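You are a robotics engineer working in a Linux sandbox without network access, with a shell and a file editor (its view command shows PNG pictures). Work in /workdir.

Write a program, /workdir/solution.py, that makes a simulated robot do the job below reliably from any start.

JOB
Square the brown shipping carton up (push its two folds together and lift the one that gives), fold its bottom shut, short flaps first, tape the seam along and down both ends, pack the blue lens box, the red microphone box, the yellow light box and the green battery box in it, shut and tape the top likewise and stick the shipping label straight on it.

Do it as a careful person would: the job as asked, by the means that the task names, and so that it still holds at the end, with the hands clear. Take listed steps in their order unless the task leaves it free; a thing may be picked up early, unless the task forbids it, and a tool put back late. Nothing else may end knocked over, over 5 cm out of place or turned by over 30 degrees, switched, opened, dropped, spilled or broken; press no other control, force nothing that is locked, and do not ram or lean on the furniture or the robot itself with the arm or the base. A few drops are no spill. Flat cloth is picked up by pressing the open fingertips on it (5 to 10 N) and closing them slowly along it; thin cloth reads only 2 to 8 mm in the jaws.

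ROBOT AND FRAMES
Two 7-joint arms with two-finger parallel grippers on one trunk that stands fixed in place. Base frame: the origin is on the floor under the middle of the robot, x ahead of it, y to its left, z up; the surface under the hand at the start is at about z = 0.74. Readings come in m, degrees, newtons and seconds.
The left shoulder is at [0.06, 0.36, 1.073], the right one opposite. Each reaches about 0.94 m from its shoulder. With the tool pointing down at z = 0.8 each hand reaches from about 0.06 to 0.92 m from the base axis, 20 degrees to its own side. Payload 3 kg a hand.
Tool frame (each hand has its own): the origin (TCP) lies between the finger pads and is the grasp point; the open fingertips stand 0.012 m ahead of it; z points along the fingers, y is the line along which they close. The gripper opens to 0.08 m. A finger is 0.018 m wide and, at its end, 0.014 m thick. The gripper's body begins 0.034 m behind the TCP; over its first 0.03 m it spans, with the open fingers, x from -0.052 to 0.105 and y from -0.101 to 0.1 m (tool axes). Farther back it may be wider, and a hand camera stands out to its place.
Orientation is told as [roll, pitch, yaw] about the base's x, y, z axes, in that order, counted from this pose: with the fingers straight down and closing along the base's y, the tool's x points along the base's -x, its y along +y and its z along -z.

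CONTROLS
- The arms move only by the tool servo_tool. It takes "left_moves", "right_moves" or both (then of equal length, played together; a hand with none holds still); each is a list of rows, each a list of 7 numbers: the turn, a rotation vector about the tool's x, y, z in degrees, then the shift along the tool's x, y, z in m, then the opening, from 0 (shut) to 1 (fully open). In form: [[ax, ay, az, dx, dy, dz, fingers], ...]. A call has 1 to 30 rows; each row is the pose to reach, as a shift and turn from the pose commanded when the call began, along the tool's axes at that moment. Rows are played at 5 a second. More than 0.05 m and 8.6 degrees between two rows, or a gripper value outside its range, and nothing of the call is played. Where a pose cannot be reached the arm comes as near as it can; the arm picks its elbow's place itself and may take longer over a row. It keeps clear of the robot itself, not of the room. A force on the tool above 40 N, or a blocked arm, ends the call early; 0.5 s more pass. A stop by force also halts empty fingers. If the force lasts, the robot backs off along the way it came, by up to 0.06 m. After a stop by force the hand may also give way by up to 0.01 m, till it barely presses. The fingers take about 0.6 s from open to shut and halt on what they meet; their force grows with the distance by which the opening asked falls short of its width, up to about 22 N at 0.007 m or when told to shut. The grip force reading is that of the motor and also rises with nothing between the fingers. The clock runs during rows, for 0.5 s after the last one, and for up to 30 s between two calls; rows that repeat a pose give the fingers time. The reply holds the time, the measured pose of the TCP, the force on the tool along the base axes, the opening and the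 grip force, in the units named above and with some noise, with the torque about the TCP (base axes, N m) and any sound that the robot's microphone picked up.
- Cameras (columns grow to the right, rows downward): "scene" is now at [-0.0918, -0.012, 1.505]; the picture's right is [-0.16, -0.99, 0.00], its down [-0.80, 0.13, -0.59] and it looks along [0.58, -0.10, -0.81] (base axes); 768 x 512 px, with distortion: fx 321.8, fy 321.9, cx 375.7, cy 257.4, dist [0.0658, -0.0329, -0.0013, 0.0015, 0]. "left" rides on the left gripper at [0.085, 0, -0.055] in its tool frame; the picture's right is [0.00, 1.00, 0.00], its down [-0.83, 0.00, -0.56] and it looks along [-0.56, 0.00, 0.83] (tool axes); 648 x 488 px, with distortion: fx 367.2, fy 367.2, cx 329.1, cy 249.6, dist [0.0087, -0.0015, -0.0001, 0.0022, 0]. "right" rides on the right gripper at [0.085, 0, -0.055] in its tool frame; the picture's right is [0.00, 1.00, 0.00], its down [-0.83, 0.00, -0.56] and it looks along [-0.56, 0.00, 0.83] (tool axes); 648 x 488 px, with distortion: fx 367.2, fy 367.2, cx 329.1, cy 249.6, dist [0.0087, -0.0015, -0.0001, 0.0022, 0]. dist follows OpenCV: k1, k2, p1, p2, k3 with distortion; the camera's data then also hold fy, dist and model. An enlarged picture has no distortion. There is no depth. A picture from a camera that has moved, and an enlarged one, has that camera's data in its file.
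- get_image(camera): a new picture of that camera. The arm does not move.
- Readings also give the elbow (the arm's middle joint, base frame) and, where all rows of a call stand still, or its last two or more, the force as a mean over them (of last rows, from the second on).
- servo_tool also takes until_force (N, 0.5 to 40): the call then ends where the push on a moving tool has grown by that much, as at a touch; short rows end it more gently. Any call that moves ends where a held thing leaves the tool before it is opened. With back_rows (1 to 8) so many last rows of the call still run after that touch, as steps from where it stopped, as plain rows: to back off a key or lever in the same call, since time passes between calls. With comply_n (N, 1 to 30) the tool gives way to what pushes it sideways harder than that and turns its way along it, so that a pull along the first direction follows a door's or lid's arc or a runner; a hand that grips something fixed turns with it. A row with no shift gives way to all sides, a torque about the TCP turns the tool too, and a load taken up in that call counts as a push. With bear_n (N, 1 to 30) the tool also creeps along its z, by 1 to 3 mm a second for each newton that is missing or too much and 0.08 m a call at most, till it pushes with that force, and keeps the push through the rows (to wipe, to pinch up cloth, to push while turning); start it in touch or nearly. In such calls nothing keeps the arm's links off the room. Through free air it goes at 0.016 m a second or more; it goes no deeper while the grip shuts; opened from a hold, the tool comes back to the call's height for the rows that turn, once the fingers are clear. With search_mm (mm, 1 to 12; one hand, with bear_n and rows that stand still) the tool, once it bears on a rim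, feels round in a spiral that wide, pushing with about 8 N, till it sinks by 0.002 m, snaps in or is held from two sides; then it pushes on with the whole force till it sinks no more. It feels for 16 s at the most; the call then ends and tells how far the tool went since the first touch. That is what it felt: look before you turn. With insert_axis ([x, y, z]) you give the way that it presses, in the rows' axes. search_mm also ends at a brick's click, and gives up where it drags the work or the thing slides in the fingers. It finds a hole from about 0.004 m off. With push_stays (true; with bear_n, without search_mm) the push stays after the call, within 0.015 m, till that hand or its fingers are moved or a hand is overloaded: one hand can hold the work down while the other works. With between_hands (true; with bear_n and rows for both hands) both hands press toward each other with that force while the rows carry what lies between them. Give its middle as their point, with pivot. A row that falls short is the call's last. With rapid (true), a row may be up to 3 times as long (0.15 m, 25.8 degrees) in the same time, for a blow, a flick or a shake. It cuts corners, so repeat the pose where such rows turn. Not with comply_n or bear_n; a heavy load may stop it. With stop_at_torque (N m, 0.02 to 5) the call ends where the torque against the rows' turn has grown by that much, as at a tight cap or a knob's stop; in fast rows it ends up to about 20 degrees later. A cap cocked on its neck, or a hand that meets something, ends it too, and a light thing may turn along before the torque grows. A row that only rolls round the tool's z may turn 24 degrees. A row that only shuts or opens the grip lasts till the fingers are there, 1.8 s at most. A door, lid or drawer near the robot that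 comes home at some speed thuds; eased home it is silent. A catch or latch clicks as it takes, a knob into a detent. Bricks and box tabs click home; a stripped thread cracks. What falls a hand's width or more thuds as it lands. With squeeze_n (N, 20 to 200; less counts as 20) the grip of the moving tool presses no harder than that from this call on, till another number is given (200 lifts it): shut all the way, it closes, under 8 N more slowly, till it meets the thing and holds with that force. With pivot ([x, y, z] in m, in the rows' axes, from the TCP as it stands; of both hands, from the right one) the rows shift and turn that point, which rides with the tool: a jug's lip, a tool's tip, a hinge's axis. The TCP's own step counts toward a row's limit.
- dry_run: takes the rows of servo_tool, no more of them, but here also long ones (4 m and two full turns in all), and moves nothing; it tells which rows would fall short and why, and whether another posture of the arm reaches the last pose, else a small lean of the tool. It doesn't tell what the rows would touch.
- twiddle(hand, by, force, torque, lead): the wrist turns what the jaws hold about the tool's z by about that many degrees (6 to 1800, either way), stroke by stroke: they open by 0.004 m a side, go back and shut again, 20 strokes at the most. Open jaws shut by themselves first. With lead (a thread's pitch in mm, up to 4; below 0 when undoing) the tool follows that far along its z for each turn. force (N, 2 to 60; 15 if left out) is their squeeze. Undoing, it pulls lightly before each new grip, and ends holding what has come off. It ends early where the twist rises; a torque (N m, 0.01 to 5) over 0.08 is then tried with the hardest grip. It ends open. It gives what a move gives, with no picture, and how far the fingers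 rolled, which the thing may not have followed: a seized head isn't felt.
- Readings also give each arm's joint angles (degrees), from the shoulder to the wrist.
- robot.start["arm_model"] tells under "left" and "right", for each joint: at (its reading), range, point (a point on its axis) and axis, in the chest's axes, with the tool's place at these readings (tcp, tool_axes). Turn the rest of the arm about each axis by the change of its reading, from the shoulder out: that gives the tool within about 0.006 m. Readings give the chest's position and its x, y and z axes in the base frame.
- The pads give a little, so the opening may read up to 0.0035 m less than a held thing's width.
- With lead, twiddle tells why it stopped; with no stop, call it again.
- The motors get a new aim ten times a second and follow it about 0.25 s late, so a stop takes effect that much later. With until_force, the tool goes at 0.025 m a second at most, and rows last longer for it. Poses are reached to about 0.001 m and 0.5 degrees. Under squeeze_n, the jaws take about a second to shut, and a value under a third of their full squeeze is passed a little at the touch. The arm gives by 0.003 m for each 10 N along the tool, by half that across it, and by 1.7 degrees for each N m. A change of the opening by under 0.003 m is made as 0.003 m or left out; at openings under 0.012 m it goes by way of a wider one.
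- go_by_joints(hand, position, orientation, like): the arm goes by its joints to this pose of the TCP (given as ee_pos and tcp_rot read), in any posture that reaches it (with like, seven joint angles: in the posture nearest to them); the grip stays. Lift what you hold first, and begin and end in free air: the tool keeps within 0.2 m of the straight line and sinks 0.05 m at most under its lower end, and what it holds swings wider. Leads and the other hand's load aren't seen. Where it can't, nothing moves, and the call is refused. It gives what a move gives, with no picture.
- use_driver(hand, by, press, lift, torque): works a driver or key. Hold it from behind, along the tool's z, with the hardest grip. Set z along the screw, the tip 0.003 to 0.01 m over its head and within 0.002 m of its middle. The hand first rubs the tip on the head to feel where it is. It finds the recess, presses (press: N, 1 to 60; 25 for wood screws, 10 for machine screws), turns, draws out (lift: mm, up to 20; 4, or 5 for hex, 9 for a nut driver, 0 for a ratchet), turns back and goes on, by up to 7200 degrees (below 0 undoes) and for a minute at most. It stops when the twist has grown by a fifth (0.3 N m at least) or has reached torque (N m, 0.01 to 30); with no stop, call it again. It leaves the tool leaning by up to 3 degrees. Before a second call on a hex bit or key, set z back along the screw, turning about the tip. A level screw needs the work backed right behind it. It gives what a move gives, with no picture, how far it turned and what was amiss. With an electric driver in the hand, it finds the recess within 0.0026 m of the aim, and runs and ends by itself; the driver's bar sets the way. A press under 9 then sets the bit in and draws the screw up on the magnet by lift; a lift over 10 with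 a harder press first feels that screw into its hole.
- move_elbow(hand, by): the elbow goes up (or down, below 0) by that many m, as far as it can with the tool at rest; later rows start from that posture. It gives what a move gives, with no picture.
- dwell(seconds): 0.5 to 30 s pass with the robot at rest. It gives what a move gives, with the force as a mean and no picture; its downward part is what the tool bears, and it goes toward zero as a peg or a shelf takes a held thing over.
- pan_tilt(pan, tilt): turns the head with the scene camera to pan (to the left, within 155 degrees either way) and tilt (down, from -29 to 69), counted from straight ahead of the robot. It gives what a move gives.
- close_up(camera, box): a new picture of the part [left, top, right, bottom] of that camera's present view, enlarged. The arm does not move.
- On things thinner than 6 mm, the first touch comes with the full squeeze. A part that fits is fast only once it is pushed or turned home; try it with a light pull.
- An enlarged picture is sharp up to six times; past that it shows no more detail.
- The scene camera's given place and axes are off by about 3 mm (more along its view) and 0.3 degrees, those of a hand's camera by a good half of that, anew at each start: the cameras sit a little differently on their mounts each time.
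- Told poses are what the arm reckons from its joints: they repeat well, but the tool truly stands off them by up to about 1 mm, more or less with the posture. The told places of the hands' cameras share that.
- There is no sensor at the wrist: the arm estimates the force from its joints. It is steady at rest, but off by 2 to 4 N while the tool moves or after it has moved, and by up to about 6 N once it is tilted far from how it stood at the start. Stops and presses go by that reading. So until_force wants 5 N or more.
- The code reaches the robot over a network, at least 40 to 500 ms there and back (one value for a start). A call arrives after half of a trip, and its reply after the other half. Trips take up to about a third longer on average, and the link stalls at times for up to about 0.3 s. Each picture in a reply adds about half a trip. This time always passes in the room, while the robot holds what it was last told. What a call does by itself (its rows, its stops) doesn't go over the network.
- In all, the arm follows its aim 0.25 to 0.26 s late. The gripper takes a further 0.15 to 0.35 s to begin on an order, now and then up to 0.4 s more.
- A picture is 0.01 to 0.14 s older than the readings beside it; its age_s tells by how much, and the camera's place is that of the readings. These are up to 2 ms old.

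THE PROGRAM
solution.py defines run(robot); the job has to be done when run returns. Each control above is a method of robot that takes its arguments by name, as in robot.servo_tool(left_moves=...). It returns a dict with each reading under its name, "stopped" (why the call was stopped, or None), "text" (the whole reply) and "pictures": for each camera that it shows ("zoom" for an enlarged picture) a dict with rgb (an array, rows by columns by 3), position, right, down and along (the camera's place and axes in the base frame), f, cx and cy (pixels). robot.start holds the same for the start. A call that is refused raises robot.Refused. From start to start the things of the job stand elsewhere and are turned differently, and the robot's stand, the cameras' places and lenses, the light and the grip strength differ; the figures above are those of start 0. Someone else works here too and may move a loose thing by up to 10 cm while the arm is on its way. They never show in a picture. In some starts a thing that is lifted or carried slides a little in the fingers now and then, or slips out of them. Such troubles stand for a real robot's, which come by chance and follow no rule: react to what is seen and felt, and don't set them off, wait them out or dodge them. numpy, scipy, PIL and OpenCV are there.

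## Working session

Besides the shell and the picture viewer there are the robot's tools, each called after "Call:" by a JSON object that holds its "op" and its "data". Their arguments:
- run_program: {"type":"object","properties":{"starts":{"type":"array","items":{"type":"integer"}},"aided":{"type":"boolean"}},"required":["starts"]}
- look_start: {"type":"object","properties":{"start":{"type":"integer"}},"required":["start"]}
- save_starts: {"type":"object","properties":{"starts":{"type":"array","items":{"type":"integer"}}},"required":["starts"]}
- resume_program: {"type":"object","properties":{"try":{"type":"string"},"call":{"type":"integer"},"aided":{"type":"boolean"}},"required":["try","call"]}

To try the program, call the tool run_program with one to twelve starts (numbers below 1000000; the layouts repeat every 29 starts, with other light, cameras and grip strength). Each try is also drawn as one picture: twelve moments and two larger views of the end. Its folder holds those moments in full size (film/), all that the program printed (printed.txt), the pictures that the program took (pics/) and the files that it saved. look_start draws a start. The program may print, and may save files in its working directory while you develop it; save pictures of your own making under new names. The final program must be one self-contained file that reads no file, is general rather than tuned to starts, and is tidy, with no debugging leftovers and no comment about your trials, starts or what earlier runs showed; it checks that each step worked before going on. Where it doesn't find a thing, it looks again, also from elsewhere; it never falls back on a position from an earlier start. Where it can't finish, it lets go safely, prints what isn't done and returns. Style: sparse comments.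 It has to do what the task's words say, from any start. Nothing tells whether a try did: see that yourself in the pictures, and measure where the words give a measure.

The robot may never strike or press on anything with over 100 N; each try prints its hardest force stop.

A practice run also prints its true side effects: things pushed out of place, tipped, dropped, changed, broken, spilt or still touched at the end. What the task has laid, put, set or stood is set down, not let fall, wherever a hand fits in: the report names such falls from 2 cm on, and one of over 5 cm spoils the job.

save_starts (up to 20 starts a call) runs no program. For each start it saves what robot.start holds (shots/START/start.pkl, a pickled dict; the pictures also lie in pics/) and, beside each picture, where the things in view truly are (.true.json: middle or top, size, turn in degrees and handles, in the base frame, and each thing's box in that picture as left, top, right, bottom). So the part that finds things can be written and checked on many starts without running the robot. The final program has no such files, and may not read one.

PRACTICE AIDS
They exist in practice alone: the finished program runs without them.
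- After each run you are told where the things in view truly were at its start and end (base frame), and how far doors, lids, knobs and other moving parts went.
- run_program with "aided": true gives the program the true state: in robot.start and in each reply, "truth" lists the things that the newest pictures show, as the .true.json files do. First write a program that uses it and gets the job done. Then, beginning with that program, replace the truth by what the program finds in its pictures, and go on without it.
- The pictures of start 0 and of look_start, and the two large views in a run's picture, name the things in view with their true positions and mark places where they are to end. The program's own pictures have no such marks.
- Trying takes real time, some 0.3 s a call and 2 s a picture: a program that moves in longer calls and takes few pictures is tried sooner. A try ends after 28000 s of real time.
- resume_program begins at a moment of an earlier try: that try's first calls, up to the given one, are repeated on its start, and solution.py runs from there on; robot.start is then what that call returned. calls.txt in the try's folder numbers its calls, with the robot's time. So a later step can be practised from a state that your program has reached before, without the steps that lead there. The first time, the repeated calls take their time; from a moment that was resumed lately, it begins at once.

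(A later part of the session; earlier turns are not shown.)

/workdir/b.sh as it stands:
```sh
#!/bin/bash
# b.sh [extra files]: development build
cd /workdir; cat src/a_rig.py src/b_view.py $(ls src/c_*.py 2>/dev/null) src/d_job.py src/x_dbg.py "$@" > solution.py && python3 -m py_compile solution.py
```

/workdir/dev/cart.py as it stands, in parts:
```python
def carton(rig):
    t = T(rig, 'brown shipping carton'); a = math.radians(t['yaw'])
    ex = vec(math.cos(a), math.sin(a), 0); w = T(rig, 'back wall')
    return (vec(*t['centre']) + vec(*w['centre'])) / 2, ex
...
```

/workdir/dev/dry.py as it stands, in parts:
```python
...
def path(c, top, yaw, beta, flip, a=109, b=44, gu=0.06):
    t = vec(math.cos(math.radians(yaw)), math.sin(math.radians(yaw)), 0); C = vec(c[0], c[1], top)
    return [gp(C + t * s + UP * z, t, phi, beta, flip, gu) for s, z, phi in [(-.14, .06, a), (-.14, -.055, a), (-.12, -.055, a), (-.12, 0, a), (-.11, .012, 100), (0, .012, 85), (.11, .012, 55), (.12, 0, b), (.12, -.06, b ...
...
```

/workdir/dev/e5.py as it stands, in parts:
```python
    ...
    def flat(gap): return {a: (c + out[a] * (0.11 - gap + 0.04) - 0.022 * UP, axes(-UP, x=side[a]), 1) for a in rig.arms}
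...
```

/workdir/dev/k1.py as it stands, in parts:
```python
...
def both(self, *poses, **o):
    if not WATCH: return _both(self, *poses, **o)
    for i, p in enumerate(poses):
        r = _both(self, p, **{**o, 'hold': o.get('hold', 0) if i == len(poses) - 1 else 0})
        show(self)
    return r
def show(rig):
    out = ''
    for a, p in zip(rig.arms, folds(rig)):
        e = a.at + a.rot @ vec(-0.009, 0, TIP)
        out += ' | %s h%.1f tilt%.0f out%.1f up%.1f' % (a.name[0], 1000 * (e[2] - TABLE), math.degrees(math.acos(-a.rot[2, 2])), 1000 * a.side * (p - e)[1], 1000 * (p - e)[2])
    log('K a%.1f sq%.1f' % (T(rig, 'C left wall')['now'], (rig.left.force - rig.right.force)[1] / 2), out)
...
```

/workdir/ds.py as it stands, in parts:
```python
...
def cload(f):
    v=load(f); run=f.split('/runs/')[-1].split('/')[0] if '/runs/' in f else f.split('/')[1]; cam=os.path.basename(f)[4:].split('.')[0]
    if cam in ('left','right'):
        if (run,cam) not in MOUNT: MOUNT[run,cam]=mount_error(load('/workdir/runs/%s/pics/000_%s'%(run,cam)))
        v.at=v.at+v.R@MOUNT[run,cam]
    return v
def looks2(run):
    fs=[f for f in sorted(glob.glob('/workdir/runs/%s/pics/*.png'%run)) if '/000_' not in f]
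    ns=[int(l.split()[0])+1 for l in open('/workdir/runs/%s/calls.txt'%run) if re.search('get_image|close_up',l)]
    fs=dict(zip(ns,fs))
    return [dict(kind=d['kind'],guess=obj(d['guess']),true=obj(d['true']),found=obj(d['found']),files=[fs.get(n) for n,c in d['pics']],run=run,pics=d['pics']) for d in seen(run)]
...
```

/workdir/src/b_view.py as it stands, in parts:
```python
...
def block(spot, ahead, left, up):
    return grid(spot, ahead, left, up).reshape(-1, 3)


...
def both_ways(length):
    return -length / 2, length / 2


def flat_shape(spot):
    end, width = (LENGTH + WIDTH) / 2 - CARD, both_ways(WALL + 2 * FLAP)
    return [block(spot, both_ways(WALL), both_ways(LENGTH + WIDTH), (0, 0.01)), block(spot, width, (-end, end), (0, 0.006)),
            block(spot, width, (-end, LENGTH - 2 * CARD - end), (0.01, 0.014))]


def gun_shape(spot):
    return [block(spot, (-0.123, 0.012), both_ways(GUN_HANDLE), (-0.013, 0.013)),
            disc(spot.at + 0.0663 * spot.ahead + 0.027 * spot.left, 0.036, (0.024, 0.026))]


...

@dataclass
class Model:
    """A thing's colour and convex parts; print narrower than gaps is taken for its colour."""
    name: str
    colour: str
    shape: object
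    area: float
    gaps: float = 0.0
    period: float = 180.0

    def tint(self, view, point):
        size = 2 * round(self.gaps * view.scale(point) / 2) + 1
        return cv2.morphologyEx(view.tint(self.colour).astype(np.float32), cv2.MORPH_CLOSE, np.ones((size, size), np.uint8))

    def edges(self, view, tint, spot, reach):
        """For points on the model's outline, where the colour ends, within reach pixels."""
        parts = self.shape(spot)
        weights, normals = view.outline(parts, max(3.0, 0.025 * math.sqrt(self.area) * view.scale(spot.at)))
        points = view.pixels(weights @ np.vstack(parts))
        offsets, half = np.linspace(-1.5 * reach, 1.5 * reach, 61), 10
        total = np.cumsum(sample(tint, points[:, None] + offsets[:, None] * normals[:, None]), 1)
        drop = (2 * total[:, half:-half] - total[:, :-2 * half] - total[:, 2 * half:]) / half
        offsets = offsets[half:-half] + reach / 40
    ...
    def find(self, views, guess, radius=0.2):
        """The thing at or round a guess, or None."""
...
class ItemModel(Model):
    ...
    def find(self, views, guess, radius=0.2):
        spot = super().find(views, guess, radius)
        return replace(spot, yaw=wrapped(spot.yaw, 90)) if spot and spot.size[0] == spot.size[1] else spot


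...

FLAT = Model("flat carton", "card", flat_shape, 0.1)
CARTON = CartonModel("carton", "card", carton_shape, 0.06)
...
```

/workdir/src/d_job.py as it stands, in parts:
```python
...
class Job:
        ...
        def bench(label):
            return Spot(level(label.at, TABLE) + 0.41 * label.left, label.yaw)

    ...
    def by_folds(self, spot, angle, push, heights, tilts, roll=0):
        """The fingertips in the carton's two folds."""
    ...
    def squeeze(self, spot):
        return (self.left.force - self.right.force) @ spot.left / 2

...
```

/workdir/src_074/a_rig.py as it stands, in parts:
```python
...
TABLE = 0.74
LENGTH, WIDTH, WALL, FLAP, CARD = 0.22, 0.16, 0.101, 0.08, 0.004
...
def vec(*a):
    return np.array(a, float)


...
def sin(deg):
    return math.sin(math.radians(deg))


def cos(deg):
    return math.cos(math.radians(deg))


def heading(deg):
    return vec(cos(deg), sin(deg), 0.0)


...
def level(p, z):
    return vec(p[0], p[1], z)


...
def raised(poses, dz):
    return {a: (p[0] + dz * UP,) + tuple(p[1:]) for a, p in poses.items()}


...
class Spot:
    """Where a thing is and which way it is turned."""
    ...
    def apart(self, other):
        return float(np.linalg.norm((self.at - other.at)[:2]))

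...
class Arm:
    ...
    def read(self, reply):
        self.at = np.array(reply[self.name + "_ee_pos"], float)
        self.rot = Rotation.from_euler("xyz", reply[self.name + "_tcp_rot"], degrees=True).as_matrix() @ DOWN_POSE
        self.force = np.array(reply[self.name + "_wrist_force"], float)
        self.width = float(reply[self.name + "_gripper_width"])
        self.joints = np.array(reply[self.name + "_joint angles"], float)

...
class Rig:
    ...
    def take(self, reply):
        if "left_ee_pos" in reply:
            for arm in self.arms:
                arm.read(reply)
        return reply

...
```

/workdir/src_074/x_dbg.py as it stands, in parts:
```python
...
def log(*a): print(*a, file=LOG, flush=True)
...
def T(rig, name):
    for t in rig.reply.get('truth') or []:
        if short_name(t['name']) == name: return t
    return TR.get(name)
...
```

Call:
{"op": "resume_program", "data": {"try": "087_start333", "call": 28, "aided": true}}

```text
start 333: the program crashed; ended at 41 s after 1 calls; force stops 0; side effects: gear carton is still touched; gear carton back is still touched; picture: runs/092_start333/film.png
truly, at the start (base frame, m): brown shipping carton middle [0.447, 0.134, 0.742], turned -88.0 degrees; blue lens box middle [0.508, 0.437, 0.766], turned -86.0 degrees; brown shipping carton inside top [0.402, 0.132, 0.823], turned -88.0 degrees; red microphone box middle [0.482, 0.349, 0.76], turned -2.0 degrees; yellow light box middle [0.375, 0.439, 0.759], turned 3.0 degrees; green battery box middle [0.358, 0.349, 0.758], turned -5.0 degrees; shipping label middle [0.5, -0.347, 0.825], turned -90.0 degrees; shallow goods tray middle [0.43, 0.395, 0.747], turned -90.0 degrees; carton leaflet middle [0.813, 0.099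, 0.873], turned -90.0 degrees; brown shipping carton back top flap middle [0.545, -0.022, 0.751], turned to 0.0 degrees (shut 90.0, open 0.0); brown shipping carton front top flap middle [0.538, 0.138, 0.742], turned to 0.0 degrees (shut 90.0, open 0.0); brown shipping carton left top flap middle [0.533, 0.168, 0.748], turned to 0.0 degrees (shut 90.0, open 0.0); brown shipping carton back wall middle [0.454, -0.026, 0.751], turned to 178.0 degrees (shut 90.0, open 0.0); brown shipping carton left wall middle [0.446, 0.164, 0.748], turned to 2.0 degrees (shut 90.0, open 0.0); brown shipping carton back bottom flap middle [0.362, -0.03, 0.751], turned to 0.0 degrees (shut 90.0, open 0.0); red tape gun middle [0.44, -0.223, 0.779], turned 0.0 degrees
truly, at the end (base frame, m): brown shipping carton middle [0.376, 0.147, 0.782], turned -90.0 degrees; blue lens box middle [0.508, 0.437, 0.766], turned -86.0 degrees; brown shipping carton inside top [0.332, 0.134, 0.863], turned -90.0 degrees; red microphone box middle [0.482, 0.349, 0.76], turned -2.0 degrees; yellow light box middle [0.375, 0.439, 0.759], turned 3.0 degrees; green battery box middle [0.358, 0.349, 0.758], turned -5.0 degrees; shipping label middle [0.5, -0.347, 0.825], turned -90.0 degrees; brown shipping carton right wall middle [0.377, -0.041, 0.754], turned to 2.0 degrees (shut 90.0, open 0.0); brown shipping carton left wall middle [0.376, 0.176, 0.794], turned to 2.0 degrees (shut 90.0, open 0.0); brown shipping carton back wall middle [0.377, -0.012, 0.765], turned to 178.0 degrees (shut 90.0, open 0.0); brown shipping carton right top flap middle [0.465, -0.04, 0.753], turned to 0.1 degrees (shut 90.0, open 0.0); brown shipping carton right bottom flap middle [0.29, -0.041, 0.754], turned to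 0.0 degrees (shut 90.0, open 0.0); brown shipping carton left top flap middle [0.464, 0.176, 0.793], turned to 0.0 degrees (shut 90.0, open 0.0); brown shipping carton left bottom flap middle [0.289, 0.175, 0.794], turned to 0.2 degrees (shut 90.0, open 0.0); red tape gun middle [0.44, -0.223, 0.779], turned 0.0 degrees; brown shipping carton back top flap middle [0.469, -0.012, 0.765], turned to 0.0 degrees (shut 90.0, open 0.0)
truly, parts that move: brown shipping carton back top flap turns from 90 (shut) to 0 (open) degrees: 0 at the start, 0 to 0 on the way, 0 at the end; brown shipping carton front top flap turns from 90 (shut) to 0 (open) degrees: 0 at the start, 0 to 0.1 on the way, 0.1 at the end; brown shipping carton left top flap turns from 90 (shut) to 0 (open) degrees: 0 at the start, 0 to 0 on the way, 0 at the end; brown shipping carton back wall turns from 90 (shut) to 0 (open) degrees: 178 at the start, 178 to 178 on the way, 178 at the end; brown shipping carton left wall turns from 90 (shut) to 0 (open) degrees: 2 at the start, 2 to 2 on the way, 2 at the end; brown shipping carton back bottom flap turns from 90 (shut) to 0 (open) degrees: 0 at the start, 0 to 0 on the way, 0 at the end; brown shipping carton left bottom flap turns from 90 (shut) to 0 (open) degrees: 0 at the start, 0 to 0.2 on the way, 0.2 at the end; brown shipping carton front bottom flap turns from 90 (shut) to 0 (open) degrees: 0 at the start, 0 to 0.1 on the way, 0.1 at the end
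Traceback (most recent call last):
  File "solution.py", line 1430, in run
    rig.take(robot.get_image(camera='scene')); show(rig)
                                               ~~~~^^^^^
  File "solution.py", line 1405, in show
    for a, p in zip(rig.arms, folds(rig)):
                              ~~~~~^^^^^
  File "solution.py", line 1389, in folds
    F, L, B, R = (vec(*T(rig, n)['centre']) for n in ('C', 'C left wall', 'C back wall', 'C right wall'))
    ^^^^^^^^^^
  File "solution.py", line 1389, in <genexpr>
    F, L, B, R = (vec(*T(rig, n)['centre']) for n in ('C', 'C left wall', 'C back wall', 'C right wall'))
                       ~~~~~~~~~^^^^^^^^^^
TypeError: 'NoneType' object is not subscriptable
```

Call:
{"op": "resume_program", "data": {"try": "087_start333", "call": 29, "aided": true}}

```text
start 333: the program ran to its end; ended at 51 s after 5 calls; force stops 0; side effects: gear carton is still touched; gear carton right is still touched; gear carton back is still touched; picture: runs/093_start333/film.png
truly, at the start (base frame, m): brown shipping carton middle [0.447, 0.134, 0.742], turned -88.0 degrees; blue lens box middle [0.508, 0.437, 0.766], turned -86.0 degrees; brown shipping carton inside top [0.402, 0.132, 0.823], turned -88.0 degrees; red microphone box middle [0.482, 0.349, 0.76], turned -2.0 degrees; yellow light box middle [0.375, 0.439, 0.759], turned 3.0 degrees; green battery box middle [0.358, 0.349, 0.758], turned -5.0 degrees; shipping label middle [0.5, -0.347, 0.825], turned -90.0 degrees; shallow goods tray middle [0.43, 0.395, 0.747], turned -90.0 degrees; carton leaflet middle [0.813, 0.099, 0.873], turned -90.0 degrees; brown shipping carton back top flap middle [0.545, -0.022, 0.751], turned to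 0.0 degrees (shut 90.0, open 0.0); brown shipping carton front top flap middle [0.538, 0.138, 0.742], turned to 0.0 degrees (shut 90.0, open 0.0); brown shipping carton left top flap middle [0.533, 0.168, 0.748], turned to 0.0 degrees (shut 90.0, open 0.0); brown shipping carton back wall middle [0.454, -0.026, 0.751], turned to 178.0 degrees (shut 90.0, open 0.0); brown shipping carton left wall middle [0.446, 0.164, 0.748], turned to 2.0 degrees (shut 90.0, open 0.0); brown shipping carton back bottom flap middle [0.362, -0.03, 0.751], turned to 0.0 degrees (shut 90.0, open 0.0); red tape gun middle [0.44, -0.223, 0.779], turned 0.0 degrees
truly, at the end (base frame, m): brown shipping carton middle [0.378, 0.145, 0.839], turned -90.0 degrees; red microphone box middle [0.482, 0.349, 0.76], turned -2.0 degrees; green battery box middle [0.358, 0.349, 0.758], turned -5.0 degrees; brown shipping carton left wall middle [0.377, 0.174, 0.903], turned to 37.1 degrees (shut 90.0, open 0.0); brown shipping carton right wall middle [0.379, -0.037, 0.832], turned to 37.1 degrees (shut 90.0, open 0.0); brown shipping carton back wall middle [0.378, -0.007, 0.896], turned to 142.9 degrees (shut 90.0, open 0.0); brown shipping carton left top flap middle [0.465, 0.174, 0.903], turned to 0.0 degrees (shut 90.0, open 0.0); brown shipping carton left bottom flap middle [0.29, 0.173, 0.902], turned to 0.2 degrees (shut 90.0, open 0.0); brown shipping carton right top flap middle [0.466, -0.036, 0.832], turned to 0.1 degrees (shut 90.0, open 0.0); brown shipping carton right bottom flap middle [0.291, -0.037, 0.832], turned to 0.0 degrees (shut 90.0, open 0.0); brown shipping carton back top flap middle [0.47, -0.007, 0.896], turned to 0.0 degrees (shut 90.0, open 0.0); brown shipping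 carton back bottom flap middle [0.287, -0.008, 0.895], turned to 0.0 degrees (shut 90.0, open 0.0); brown shipping carton front top flap middle [0.469, 0.145, 0.839], turned to 0.1 degrees (shut 90.0, open 0.0); brown shipping carton front bottom flap middle [0.286, 0.144, 0.839], turned to 0.1 degrees (shut 90.0, open 0.0); red tape gun middle [0.44, -0.223, 0.779], turned 0.0 degrees; shallow goods tray middle [0.43, 0.395, 0.747], turned -90.0 degrees
truly, parts that move: brown shipping carton back top flap turns from 90 (shut) to 0 (open) degrees: 0 at the start, 0 to 0 on the way, 0 at the end; brown shipping carton front top flap turns from 90 (shut) to 0 (open) degrees: 0 at the start, 0 to 0.1 on the way, 0.1 at the end; brown shipping carton left top flap turns from 90 (shut) to 0 (open) degrees: 0 at the start, 0 to 0 on the way, 0 at the end; brown shipping carton back wall turns from 90 (shut) to 0 (open) degrees: 178 at the start, 142.9 to 178 on the way, 142.9 at the end; brown shipping carton left wall turns from 90 (shut) to 0 (open) degrees: 2 at the start, 2 to 37.1 on the way, 37.1 at the end; brown shipping carton back bottom flap turns from 90 (shut) to 0 (open) degrees: 0 at the start, 0 to 0 on the way, 0 at the end; brown shipping carton right wall turns from 90 (shut) to 0 (open) degrees: 2 at the start, 2 to 37.1 on the way, 37.1 at the end; brown shipping carton right top flap turns from 90 (shut) to 0 (open) degrees: 0.1 at the start, 0.1 to 0.1 on the way, 0.1 at the end
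```

```bash
cd /workdir && grep '^K' runs/092_start333/log.txt runs/093_start333/log.txt
```

```text
runs/093_start333/log.txt:K a37.0 sq3.7  | l h129.7 tilt10 out-0.4 up5.1 | r h119.6 tilt10 out0.4 up0.1
```

```bash
cd /workdir && cat > dev/k2.py <<'E'

def run(robot):
    job = Job(robot); rig = job.rig
    for a in job.arms: a.g = 0.6
    rig.take(robot.get_image(camera='scene')); show(rig)
    for _ in range(3):
        rig.take(robot.dwell(seconds=2)); show(rig)
    for g in (0.9, 0.6, 0.9, 0.6, 0.9, 0.6):
        rig.both({a: (None, None, g) for a in job.arms}, hold=4); show(rig)
    robot.pan_tilt(pan=150, tilt=-25); robot.get_image(camera='scene')
E
./b.sh dev/k1.py dev/k2.py
```

```text
(no output)
```

Call:
{"op": "resume_program", "data": {"try": "087_start333", "call": 29, "aided": true}}

```text
start 333: the program ran to its end; ended at 72 s after 12 calls; force stops 0; side effects: none; picture: runs/094_start333/film.png
truly, at the start (base frame, m): brown shipping carton middle [0.447, 0.134, 0.742], turned -88.0 degrees; blue lens box middle [0.508, 0.437, 0.766], turned -86.0 degrees; brown shipping carton inside top [0.402, 0.132, 0.823], turned -88.0 degrees; red microphone box middle [0.482, 0.349, 0.76], turned -2.0 degrees; yellow light box middle [0.375, 0.439, 0.759], turned 3.0 degrees; green battery box middle [0.358, 0.349, 0.758], turned -5.0 degrees; shipping label middle [0.5, -0.347, 0.825], turned -90.0 degrees; shallow goods tray middle [0.43, 0.395, 0.747], turned -90.0 degrees; carton leaflet middle [0.813, 0.099, 0.873], turned -90.0 degrees; brown shipping carton back top flap middle [0.545, -0.022, 0.751], turned to 0.0 degrees (shut 90.0, open 0.0); brown shipping carton front top flap middle [0.538, 0.138, 0.742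], turned to 0.0 degrees (shut 90.0, open 0.0); brown shipping carton left top flap middle [0.533, 0.168, 0.748], turned to 0.0 degrees (shut 90.0, open 0.0); brown shipping carton back wall middle [0.454, -0.026, 0.751], turned to 178.0 degrees (shut 90.0, open 0.0); brown shipping carton left wall middle [0.446, 0.164, 0.748], turned to 2.0 degrees (shut 90.0, open 0.0); brown shipping carton back bottom flap middle [0.362, -0.03, 0.751], turned to 0.0 degrees (shut 90.0, open 0.0); red tape gun middle [0.44, -0.223, 0.779], turned 0.0 degrees
truly, at the end (base frame, m): brown shipping carton middle [0.39, 0.147, 0.742], turned -93.0 degrees; blue lens box middle [0.508, 0.437, 0.766], turned -86.0 degrees; brown shipping carton inside top [0.345, 0.149, 0.824], turned -93.0 degrees; red microphone box middle [0.482, 0.349, 0.76], turned -2.0 degrees; yellow light box middle [0.375, 0.439, 0.759], turned 3.0 degrees; green battery box middle [0.358, 0.349, 0.758], turned -5.0 degrees; brown shipping carton right wall middle [0.38, -0.042, 0.756], turned to 10.0 degrees (shut 90.0, open 0.0); brown shipping carton left wall middle [0.392, 0.178, 0.76], turned to 10.0 degrees (shut 90.0, open 0.0); brown shipping carton back wall middle [0.382, -0.01, 0.774], turned to 170.0 degrees (shut 90.0, open 0.0); red tape gun middle [0.44, -0.223, 0.779], turned 0.0 degrees; brown shipping carton left bottom flap middle [0.304, 0.183, 0.759], turned to 0.4 degrees (shut 90.0, open 0.0); brown shipping carton right top flap middle [0.467, -0.046, 0.756], turned to 0.7 degrees (shut 90.0, open 0.0); brown shipping carton right bottom flap middle [0.293, -0.037, 0.756], turned to 0.5 degrees (shut 90.0, open 0.0); brown shipping carton back top flap middle [0.473, -0.015, 0.773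], turned to -0.1 degrees (shut 90.0, open 0.0); brown shipping carton back bottom flap middle [0.291, -0.006, 0.774], turned to 0.1 degrees (shut 90.0, open 0.0); brown shipping carton left top flap middle [0.479, 0.174, 0.759], turned to 0.3 degrees (shut 90.0, open 0.0)
truly, parts that move: brown shipping carton back top flap turns from 90 (shut) to 0 (open) degrees: 0 at the start, -0.1 to 0 on the way, -0.1 at the end; brown shipping carton front top flap turns from 90 (shut) to 0 (open) degrees: 0 at the start, 0 to 0.3 on the way, 0.3 at the end; brown shipping carton left top flap turns from 90 (shut) to 0 (open) degrees: 0 at the start, 0 to 0.3 on the way, 0.3 at the end; brown shipping carton back wall turns from 90 (shut) to 0 (open) degrees: 178 at the start, 142.8 to 178 on the way, 170 at the end; brown shipping carton left wall turns from 90 (shut) to 0 (open) degrees: 2 at the start, 2 to 37.2 on the way, 10 at the end; brown shipping carton back bottom flap turns from 90 (shut) to 0 (open) degrees: 0 at the start, 0 to 0.1 on the way, 0.1 at the end; brown shipping carton right wall turns from 90 (shut) to 0 (open) degrees: 2 at the start, 2 to 37.2 on the way, 10 at the end; brown shipping carton right top flap turns from 90 (shut) to 0 (open) degrees: 0.1 at the start, 0.1 to 0.7 on the way, 0.7 at the end
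```

```bash
cd /workdir && grep '^K' runs/094_start333/log.txt
```

```text
K a37.0 sq3.7  | l h129.7 tilt10 out-0.4 up5.1 | r h119.6 tilt10 out0.4 up0.1
K a37.1 sq3.8  | l h129.7 tilt10 out-0.7 up4.8 | r h119.6 tilt10 out-0.4 up0.9
K a37.2 sq3.6  | l h129.7 tilt10 out-0.6 up4.8 | r h119.7 tilt10 out-0.4 up0.8
K a37.2 sq3.6  | l h129.7 tilt10 out-0.6 up4.8 | r h119.7 tilt10 out-0.3 up0.8
K a10.0 sq0.7  | l h129.7 tilt10 out6.8 up-125.7 | r h119.7 tilt10 out8.1 up-87.8
K a10.0 sq0.6  | l h129.7 tilt10 out6.8 up-125.7 | r h119.7 tilt10 out8.0 up-87.8
K a10.0 sq0.6  | l h129.7 tilt10 out6.8 up-125.7 | r h119.7 tilt10 out8.1 up-87.8
K a10.0 sq0.6  | l h129.7 tilt10 out6.8 up-125.7 | r h119.7 tilt10 out8.1 up-87.8
K a10.0 sq0.6  | l h129.7 tilt10 out6.8 up-125.7 | r h119.7 tilt10 out8.1 up-87.8
K a10.0 sq0.6  | l h129.7 tilt10 out6.8 up-125.7 | r h119.7 tilt10 out8.1 up-87.8
```

```bash
cd /workdir && cat > dev/k3.py <<'E'

def run(robot):
    job = Job(robot); rig = job.rig
    rig.take(robot.get_image(camera='scene'))
    t = T(rig, 'C'); y = t['yaw'] + 90; flat = Spot(level(t['centre'], TABLE) - 0.08 * heading(y + 90), y)
    def ang(): return T(rig, 'C left wall')['now']
    for low, up in VARIANTS:
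        res = []
        for push in (0.002, 0.004, 0.006, 0.008, 0.010, 0.012):
            t = T(rig, 'C'); y = t['yaw'] + 90; flat = Spot(level(t['centre'], TABLE) - 0.08 * heading(y + 90), y)
            beside = job.by_folds(flat, 0, -0.006, low, up)
            rig.both(raised(beside, 0.01), slack=0.03)
            rig.both(beside, speed=0.06, hold=1)
            free = job.squeeze(flat)
            rig.both(job.by_folds(flat, 0, push, low, up), speed=0.012, hold=1)
            a0, sq = ang(), job.squeeze(flat) - free
            rig.both(job.by_folds(flat, 0, push, (low[0] + 0.015, low[1]), up), speed=0.01, hold=1)
            a1 = ang()
            rig.both(job.by_folds(flat, 0, push, low, up), speed=0.02)
            rig.both(beside, speed=0.03, hold=1)
            res.append('%.0fN:%.1f>%.1f>%.1f' % (sq, a0, a1, ang()))
            if a1 > 3.5: break
        print(low, up, *res)
    robot.pan_tilt(pan=150, tilt=-25); robot.get_image(camera='scene')
VARIANTS = [((0.0015, 0.007), (0, -8)), ((0.0015, 0.007), (4, -8)), ((0.003, 0.007), (5, -8)), ((0.003, 0.007), (5, -4)), ((0.003, 0.005), (5, -8)), ((0.0015, 0.007), (0, -8))]
E
./b.sh dev/k3.py
```

```text
(no output)
```

Call:
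{"op": "resume_program", "data": {"try": "087_start333", "call": 24, "aided": true}}

```text
start 333: the program ran to its end; ended at 197 s after 105 calls; force stops 0; side effects: none; picture: runs/095_start333/film.png
truly, at the start (base frame, m): brown shipping carton middle [0.447, 0.134, 0.742], turned -88.0 degrees; blue lens box middle [0.508, 0.437, 0.766], turned -86.0 degrees; brown shipping carton inside top [0.402, 0.132, 0.823], turned -88.0 degrees; red microphone box middle [0.482, 0.349, 0.76], turned -2.0 degrees; yellow light box middle [0.375, 0.439, 0.759], turned 3.0 degrees; green battery box middle [0.358, 0.349, 0.758], turned -5.0 degrees; shipping label middle [0.5, -0.347, 0.825], turned -90.0 degrees; shallow goods tray middle [0.43, 0.395, 0.747], turned -90.0 degrees; carton leaflet middle [0.813, 0.099, 0.873], turned -90.0 degrees; brown shipping carton back top flap middle [0.545, -0.022, 0.751], turned to 0.0 degrees (shut 90.0, open 0.0); brown shipping carton front top flap middle [0.538, 0.138, 0.742], turned to 0.0 degrees (shut 90.0, open 0.0); brown shipping carton left top flap middle [0.533, 0.168, 0.748], turned to 0.0 degrees (shut 90.0, open 0.0); brown shipping carton back wall middle [0.454, -0.026, 0.751], turned to 178.0 degrees (shut 90.0, open 0.0); brown shipping carton left wall middle [0.446, 0.164, 0.748], turned to 2.0 degrees (shut 90.0, open 0.0); brown shipping carton back bottom flap middle [0.362, -0.03, 0.751], turned to 0.0 degrees (shut 90.0, open 0.0); red tape gun middle [0.44, -0.223, 0.779], turned 0.0 degrees
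truly, at the end (base frame, m): brown shipping carton middle [0.376, 0.147, 0.742], turned -90.0 degrees; blue lens box middle [0.508, 0.437, 0.766], turned -86.0 degrees; red microphone box middle [0.482, 0.349, 0.76], turned -2.0 degrees; yellow light box middle [0.375, 0.439, 0.759], turned 3.0 degrees; green battery box middle [0.358, 0.349, 0.758], turned -5.0 degrees; brown shipping carton right wall middle [0.376, -0.043, 0.745], turned to 2.0 degrees (shut 90.0, open 0.0); brown shipping carton left wall middle [0.376, 0.177, 0.748], turned to 2.0 degrees (shut 90.0, open 0.0); red tape gun middle [0.44, -0.223, 0.779], turned 0.0 degrees; brown shipping carton back wall middle [0.376, -0.013, 0.751], turned to 178.0 degrees (shut 90.0, open 0.0); brown shipping carton left top flap middle [0.463, 0.177, 0.748], turned to 0.0 degrees (shut 90.0, open 0.0); brown shipping carton right bottom flap middle [0.288, -0.043, 0.745], turned to 0.0 degrees (shut 90.0, open 0.0); brown shipping carton right top flap middle [0.463, -0.043, 0.745], turned to 0.2 degrees (shut 90.0, open 0.0); shallow goods tray middle [0.43, 0.395, 0.747], turned -90.0 degrees; brown shipping carton back bottom flap middle [0.285, -0.013, 0.751], turned to 0.0 degrees (shut 90.0, open 0.0); brown shipping carton back top flap middle [0.467, -0.013, 0.751], turned to 0.0 degrees (shut 90.0, open 0.0); brown shipping carton front top flap middle [0.467, 0.147, 0.742], turned to 0.3 degrees (shut 90.0, open 0.0)
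truly, parts that move: brown shipping carton back top flap turns from 90 (shut) to 0 (open) degrees: 0 at the start, 0 to 0 on the way, 0 at the end; brown shipping carton front top flap turns from 90 (shut) to 0 (open) degrees: 0 at the start, 0 to 0.3 on the way, 0.3 at the end; brown shipping carton left top flap turns from 90 (shut) to 0 (open) degrees: 0 at the start, 0 to 0 on the way, 0 at the end; brown shipping carton back wall turns from 90 (shut) to 0 (open) degrees: 178 at the start, 174.3 to 178 on the way, 178 at the end; brown shipping carton left wall turns from 90 (shut) to 0 (open) degrees: 2 at the start, 2 to 5.7 on the way, 2 at the end; brown shipping carton back bottom flap turns from 90 (shut) to 0 (open) degrees: 0 at the start, 0 to 0 on the way, 0 at the end; brown shipping carton left bottom flap turns from 90 (shut) to 0 (open) degrees: 0 at the start, 0 to 0.2 on the way, 0.2 at the end; brown shipping carton front bottom flap turns from 90 (shut) to 0 (open) degrees: 0 at the start, 0 to 0.1 on the way, 0.1 at the end
(0.0015, 0.007) (0, -8) 5N:2.0>2.0>2.0 14N:2.0>2.0>2.0 18N:2.0>4.9>2.0
(0.0015, 0.007) (4, -8) 5N:2.0>2.0>2.0 13N:2.0>2.0>2.0 19N:2.0>5.3>2.0
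(0.003, 0.007) (5, -8) 7N:2.0>2.0>2.0 13N:2.0>2.0>2.0 19N:2.0>5.4>2.0
(0.003, 0.007) (5, -4) 6N:2.0>2.0>2.0 13N:2.0>5.7>2.0
(0.003, 0.005) (5, -8) 7N:2.0>2.0>2.0 13N:2.0>2.0>2.0 20N:2.0>5.3>2.0
(0.0015, 0.007) (0, -8) 7N:2.0>2.0>2.0 15N:2.0>2.0>2.0 18N:2.0>5.1>2.0
```

```bash
cd /workdir && python3 - <<'E'
s=open('dev/k3.py').read()
s=s.replace("(0.002, 0.004, 0.006, 0.008, 0.010, 0.012)","PUSHES").replace("            if a1 > 3.5: break\n","")
s=s[:s.index('VARIANTS = [')]+"""PUSHES = (0.007, 0.0085, 0.010, 0.0115)
VARIANTS = [((0.0015, 0.007), (0, -8)), ((0.0025, 0.007), (5, -8)), ((0.003, 0.007), (5, -4))]
"""
open('dev/k3.py','w').write(s)
E
./b.sh dev/k3.py
```

```text
(no output)
```

Call:
{"op": "resume_program", "data": {"try": "087_start333", "call": 24, "aided": true}}

```text
start 333: the program ran to its end; ended at 158 s after 75 calls; force stops 0; side effects: none; picture: runs/096_start333/film.png
truly, at the start (base frame, m): brown shipping carton middle [0.447, 0.134, 0.742], turned -88.0 degrees; blue lens box middle [0.508, 0.437, 0.766], turned -86.0 degrees; brown shipping carton inside top [0.402, 0.132, 0.823], turned -88.0 degrees; red microphone box middle [0.482, 0.349, 0.76], turned -2.0 degrees; yellow light box middle [0.375, 0.439, 0.759], turned 3.0 degrees; green battery box middle [0.358, 0.349, 0.758], turned -5.0 degrees; shipping label middle [0.5, -0.347, 0.825], turned -90.0 degrees; shallow goods tray middle [0.43, 0.395, 0.747], turned -90.0 degrees; carton leaflet middle [0.813, 0.099, 0.873], turned -90.0 degrees; brown shipping carton back top flap middle [0.545, -0.022, 0.751], turned to 0.0 degrees (shut 90.0, open 0.0); brown shipping carton front top flap middle [0.538, 0.138, 0.742], turned to 0.0 degrees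 (shut 90.0, open 0.0); brown shipping carton left top flap middle [0.533, 0.168, 0.748], turned to 0.0 degrees (shut 90.0, open 0.0); brown shipping carton back wall middle [0.454, -0.026, 0.751], turned to 178.0 degrees (shut 90.0, open 0.0); brown shipping carton left wall middle [0.446, 0.164, 0.748], turned to 2.0 degrees (shut 90.0, open 0.0); brown shipping carton back bottom flap middle [0.362, -0.03, 0.751], turned to 0.0 degrees (shut 90.0, open 0.0); red tape gun middle [0.44, -0.223, 0.779], turned 0.0 degrees
truly, at the end (base frame, m): brown shipping carton middle [0.376, 0.147, 0.742], turned -90.0 degrees; brown shipping carton inside top [0.332, 0.147, 0.823], turned -90.0 degrees; shipping label middle [0.5, -0.347, 0.825], turned -90.0 degrees; brown shipping carton right wall middle [0.375, -0.043, 0.745], turned to 2.0 degrees (shut 90.0, open 0.0); brown shipping carton left wall middle [0.376, 0.177, 0.748], turned to 2.0 degrees (shut 90.0, open 0.0); red tape gun middle [0.44, -0.223, 0.779], turned 0.0 degrees; brown shipping carton back wall middle [0.376, -0.013, 0.751], turned to 178.0 degrees (shut 90.0, open 0.0); brown shipping carton right top flap middle [0.463, -0.043, 0.745], turned to 0.2 degrees (shut 90.0, open 0.0); brown shipping carton left top flap middle [0.464, 0.177, 0.748], turned to 0.0 degrees (shut 90.0, open 0.0); brown shipping carton left bottom flap middle [0.289, 0.178, 0.748], turned to 0.2 degrees (shut 90.0, open 0.0); brown shipping carton right bottom flap middle [0.288, -0.043, 0.745], turned to 0.0 degrees (shut 90.0, open 0.0); shallow goods tray middle [0.43, 0.395, 0.747], turned -90.0 degrees; brown shipping carton back top flap middle [0.467, -0.013, 0.751], turned to 0.0 degrees (shut 90.0, open 0.0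); brown shipping carton back bottom flap middle [0.284, -0.012, 0.751], turned to 0.0 degrees (shut 90.0, open 0.0); brown shipping carton front top flap middle [0.467, 0.147, 0.742], turned to 0.2 degrees (shut 90.0, open 0.0); brown shipping carton front bottom flap middle [0.285, 0.148, 0.742], turned to 0.1 degrees (shut 90.0, open 0.0)
truly, parts that move: brown shipping carton back top flap turns from 90 (shut) to 0 (open) degrees: 0 at the start, 0 to 0 on the way, 0 at the end; brown shipping carton front top flap turns from 90 (shut) to 0 (open) degrees: 0 at the start, 0 to 0.2 on the way, 0.2 at the end; brown shipping carton left top flap turns from 90 (shut) to 0 (open) degrees: 0 at the start, 0 to 0 on the way, 0 at the end; brown shipping carton back wall turns from 90 (shut) to 0 (open) degrees: 178 at the start, 174.4 to 178 on the way, 178 at the end; brown shipping carton left wall turns from 90 (shut) to 0 (open) degrees: 2 at the start, 2 to 5.6 on the way, 2 at the end; brown shipping carton back bottom flap turns from 90 (shut) to 0 (open) degrees: 0 at the start, 0 to 0 on the way, 0 at the end; brown shipping carton right wall turns from 90 (shut) to 0 (open) degrees: 2 at the start, 2 to 5.6 on the way, 2 at the end; brown shipping carton right top flap turns from 90 (shut) to 0 (open) degrees: -0 at the start, -0 to 0.3 on the way, 0.2 at the end
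(0.0015, 0.007) (0, -8) 20N:2.0>4.9>2.0 26N:2.0>4.6>2.0 30N:2.0>4.1>2.0 35N:2.0>4.6>2.0
(0.0025, 0.007) (5, -8) 23N:2.0>5.4>2.0 26N:2.0>5.2>2.0 33N:2.0>4.9>2.0 35N:2.0>5.0>2.0
(0.003, 0.007) (5, -4) 22N:2.0>5.6>2.0 26N:2.0>5.5>2.0 31N:2.0>5.3>2.0 34N:2.0>5.0>2.0
```

```bash
cd /workdir && grep -l thud runs/0[5-9]*/log.txt | head -30; echo; grep -h -B3 thud runs/07*/log.txt runs/06*/log.txt | cut -c1-200 | grep -v '^   q' | head -30; cat ds.py g4.py
```

```text
runs/084_start301/log.txt
runs/084_start304/log.txt
runs/084_start310/log.txt
runs/084_start312/log.txt
runs/084_start322/log.txt
runs/084_start323/log.txt
runs/085_start301/log.txt
runs/085_start304/log.txt
runs/085_start310/log.txt
runs/085_start322/log.txt
runs/086_start301/log.txt
runs/086_start304/log.txt
runs/086_start310/log.txt
runs/086_start322/log.txt
runs/094_start333/log.txt

import json, glob, os, sys, re, pickle
for f in ('src/a_rig.py','src/b_view.py'): exec(compile(open('/workdir/'+f).read(),f,'exec'))
np.set_printoptions(precision=4, suppress=True, linewidth=200)
def load(f):
    f=f[:-4] if f.endswith('.png') else f
    d=json.load(open(f+'.json')); d['rgb']=cv2.imread(f+'.png')[...,::-1].copy(); v=View(d); v.file=f+'.png'; return v
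def obj(d):
    if d is None: return None
    return (Box if 'flaps' in d else Spot)(**{k:(np.array(v) if k=='at' else tuple(v) if k=='flaps' else v) for k,v in d.items()})
def looks(run):
    fs=[f for f in sorted(glob.glob('/workdir/runs/%s/pics/*.png'%run)) if '/000_' not in f]; out=[]; i=0
    for l in open('/workdir/runs/%s/looks.jsonl'%run):
        d=json.loads(l); files=[]
        for n,(c,) in d['pics']:
            while i<len(fs) and not fs[i].endswith(c+'.png'): i+=1
            if i<len(fs): files.append(fs[i]); i+=1
        if len(files)==len(d['pics']): out.append(dict(kind=d['kind'],guess=obj(d['guess']),true=obj(d['true']),files=files,run=run))
    return out
RUNS=[os.path.basename(os.path.dirname(f)) for f in sorted(glob.glob('/workdir/runs/*/looks.jsonl')) if open(f).readline().startswith('{"kind": "survey"')]
def ortho(v,o,ex,ey,xr,yr,res,grid=0.01):
    xs=np.arange(xr[0],xr[1],res); ys=np.arange(yr[1],yr[0],-res)
    P=np.asarray(o,float)+xs[None,:,None]*np.asarray(ex,float)+ys[:,None,None]*np.asarray(ey,float)
    uv=v.pixels(P).astype(np.float32); im=cv2.remap(v.rgb,uv[...,0],uv[...,1],cv2.INTER_LINEAR)[...,::-1].copy()
    if grid:
        for x in np.arange(np.ceil(xr[0]/grid)*grid,xr[1],grid):
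            c=int(round((x-xr[0])/res)); cv2.line(im,(c,0),(c,8),(0,255,255),1); cv2.putText(im,'%d'%round(x*1000),(c-8,20),0,0.33,(0,0,255),1)
        for y in np.arange(np.ceil(yr[0]/grid)*grid,yr[1],grid):
            c=int(round((yr[1]-y)/res)); cv2.line(im,(0,c),(im.shape[1],c) if abs(y)<1e-6 else (40,c),(0,255,255),1); cv2.putText(im,'%d'%round(y*1000),(2,c-2),0,0.38,(0,0,255),1)
    return im
def pic(run,n,cam):
    """picture taken at log line #n"""
    fs=sorted(glob.glob('/workdir/runs/%s/pics/*.png'%run)); fs=[f for f in fs if '/000_' not in f]
    return fs
def seen(run): return [json.loads(l) for l in open('/workdir/runs/%s/looks.jsonl'%run)]
def picfile(run):
    """map from log call number to picture file"""
    fs=[f for f in sorted(glob.glob('/workdir/runs/%s/pics/*.png'%run)) if '/000_' not in f]
    ns=[int(m) for m in re.findall(r'^#(\d+) \S+ ', open('/workdir/runs/%s/log.txt'%run).read(), re.M)]
    return fs,ns

MOUNT={}
def cload(f):
    v=load(f); run=f.split('/runs/')[-1].split('/')[0] if '/runs/' in f else f.split('/')[1]; cam=os.path.basename(f)[4:].split('.')[0]
    if cam in ('left','right'):
        if (run,cam) not in MOUNT: MOUNT[run,cam]=mount_error(load('/workdir/runs/%s/pics/000_%s'%(run,cam)))
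        v.at=v.at+v.R@MOUNT[run,cam]
    return v
def looks2(run):
    fs=[f for f in sorted(glob.glob('/workdir/runs/%s/pics/*.png'%run)) if '/000_' not in f]
    ns=[int(l.split()[0])+1 for l in open('/workdir/runs/%s/calls.txt'%run) if re.search('get_image|close_up',l)]
    fs=dict(zip(ns,fs))
    return [dict(kind=d['kind'],guess=obj(d['guess']),true=obj(d['true']),found=obj(d['found']),files=[fs.get(n) for n,c in d['pics']],run=run,pics=d['pics']) for d in seen(run)]
MODELS={m.name:m for m in [FLAT,CARTON,GUN,LABEL]+[item_model(i) for i in ITEMS]}
exec(open('/workdir/ds.py').read())
from multiprocessing import Pool
def one(l):
    M=MODELS[l['kind']]; r=[]
    for ld in (load,cload):
        s=M.find([ld(f) for f in l['files']],l['guess']); r.append(np.append(Spot.since(s,l['true']),M.score) if s else np.full(4,np.nan))
    low = load(l['files'][0]).at[2]<.9
    return (l['kind'].split()[-1]+('-low' if low else ''),l['run'],r)
L=[l for r in sorted(glob.glob('runs/04[89]*')) for l in looks2(os.path.basename(r)) if l['true'] and l['found'] and all(l['files']) and 'zoom' not in l['files'][0] and l['kind'] in sys.argv[1:]+[l['kind']]*(len(sys.argv)==1) and l['found'].apart(l['true'])<.015]
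with Pool(2) as p: R=p.map(one,L)
for k in sorted({r[0] for r in R}):
    a=np.array([r[2] for r in R if r[0]==k]); print(k,len(a))
    for i in (0,1): print('   mean',np.nanmean(a[:,i],0).round(2),'sd',np.nanstd(a[:,i],0).round(2),'max',np.nanmax(np.abs(a[:,i,:3]),0).round(1),'min score',np.nanmin(a[:,i,3]).round(2))
```

```bash
cd /workdir && cp -r src src_087
python3 - <<'E'
import re
s=open('src/a_rig.py').read()
old=s[s.index('@dataclass\nclass Box(Spot):'):s.index('@dataclass\nclass Lying')]
new='''@dataclass
class Sheared(Spot):
    """The carton; shear is how far it has sprung open as it lies, or is out of square as it stands."""
    shear: float = 0.0

    def since(self, other):
        return vec(*super().since(other), self.shear - other.shear)

    def changed(self, by):
        return replace(super().changed(by), shear=self.shear + by[3])


@dataclass
class Box(Sheared):
    """The standing carton: the middle of its upper rim, its seam heading away from the robot.

    flaps: how far the left, right, far and near flap are folded inward.
    """
    flaps: tuple = (0.0, 0.0, 0.0, 0.0)


'''
s=s.replace(old,new)
open('src/a_rig.py','w').write(s)
s=open('src/b_view.py').read()
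old=s[s.index('def flat_shape(spot):'):s.index('def gun_shape')]
new='''def flat_shape(flat):
    """The carton lying on a long wall, its left fold on the bench."""
    half, rise = (LENGTH + WIDTH * cos(flat.shear)) / 2, WIDTH * sin(flat.shear)
    return [np.vstack([block(flat, both_ways(width), (left,), (up, up + 2 * CARD)) for left, up in ((end, 0), (half - LENGTH, 0), (-end, rise), (LENGTH - half, rise))])
            for width, end in ((WALL, half), (WALL + 2 * FLAP, half - CARD))]


'''
s=s.replace(old,new)
open('src/b_view.py','w').write(s)
E
cat > f1.py <<'E'
exec(open('/workdir/ds.py').read())
from multiprocessing import Pool
def old_shape(spot):
    end, width = (LENGTH + WIDTH) / 2 - CARD, both_ways(WALL + 2 * FLAP)
    return [block(spot, both_ways(WALL), both_ways(LENGTH + WIDTH), (0, 0.01)), block(spot, width, (-end, end), (0, 0.006)),
            block(spot, width, (-end, LENGTH - 2 * CARD - end), (0.01, 0.014))]
OLD=Model("flat carton", "card", old_shape, 0.1)
def one(l):
    vs=[cload(f) for f in l['files']]; g=l['guess']; r=[]; rad=0.5 if len(vs)==1 else 0.2
    for M,gg in ((OLD,Spot(g.at,g.yaw)),(FLAT,Sheared(g.at,g.yaw,2.0))):
        s=M.find(vs,gg,rad); r.append(np.append(Spot.since(s,l['true']),[M.score,getattr(s,'shear',2)]) if s else np.full(5,np.nan))
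    return (len(vs),l['run'],r)
L=[l for r in sorted(glob.glob('runs/074*')+glob.glob('runs/091*')+glob.glob('runs/06[13]*')) for l in looks2(os.path.basename(r)) if l['true'] and l['found'] and all(l['files']) and l['kind']=='flat carton' and l['found'].apart(l['true'])<.015]
with Pool(2) as p: R=p.map(one,L)
for k in (1,2):
    a=np.array([r[2] for r in R if r[0]==k]); print(k,len(a))
    for i in (0,1): print('   mean',np.nanmean(a[:,i],0).round(2),'sd',np.nanstd(a[:,i],0).round(2),'max',np.nanmax(np.abs(a[:,i]),0).round(1),'min score',np.nanmin(a[:,i,3]).round(2), 'missed', np.isnan(a[:,i,0]).sum())
E
time python3 f1.py
```

```text
Traceback (most recent call last):
  File "/workdir/f1.py", line 13, in <module>
    L=[l for r in sorted(glob.glob('runs/074*')+glob.glob('runs/091*')+glob.glob('runs/06[13]*')) for l in looks2(os.path.basename(r)) if l['true'] and l['found'] and all(l['files']) and l['kind']=='flat carton' and l['found'].apart(l['true'])<.015]
                                                                                                           ~~~~~~^^^^^^^^^^^^^^^^^^^^^
  File "<string>", line 52, in looks2
  File "<string>", line 9, in obj
TypeError: Spot.__init__() got an unexpected keyword argument 'size'

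real	0m0.622s
user	0m0.608s
sys	0m0.087s
```

```bash
cd /workdir && sed -i "s/return (Box if 'flaps' in d else Spot)/return (Box if 'flaps' in d else Lying if 'size' in d else Sheared if 'shear' in d else Spot)/" ds.py && time python3 f1.py
```

```text
1 26
   mean [2.34 0.7  0.35 0.99 2.  ] sd [5.   3.43 0.3  0.02 0.  ] max [11.1  8.8  1.   1.   2. ] min score 0.95 missed 0
   mean [2.32 1.17 0.45 0.99 0.97] sd [4.75 3.42 0.29 0.01 0.76] max [10.7  7.7  1.   1.   3.2] min score 0.97 missed 0
2 48
   mean [ 0.1   0.7  -0.    0.97  2.  ] sd [1.07 0.74 0.31 0.04 0.  ] max [2.4 2.  0.8 1.  2. ] min score 0.85 missed 0
   mean [-0.11 -0.2  -0.03  0.96  1.62] sd [1.21 0.88 0.27 0.05 0.45] max [3.1 2.2 0.6 1.  2.7] min score 0.81 missed 0
real	0m13.874s
user	0m25.217s
sys	0m0.635s
```

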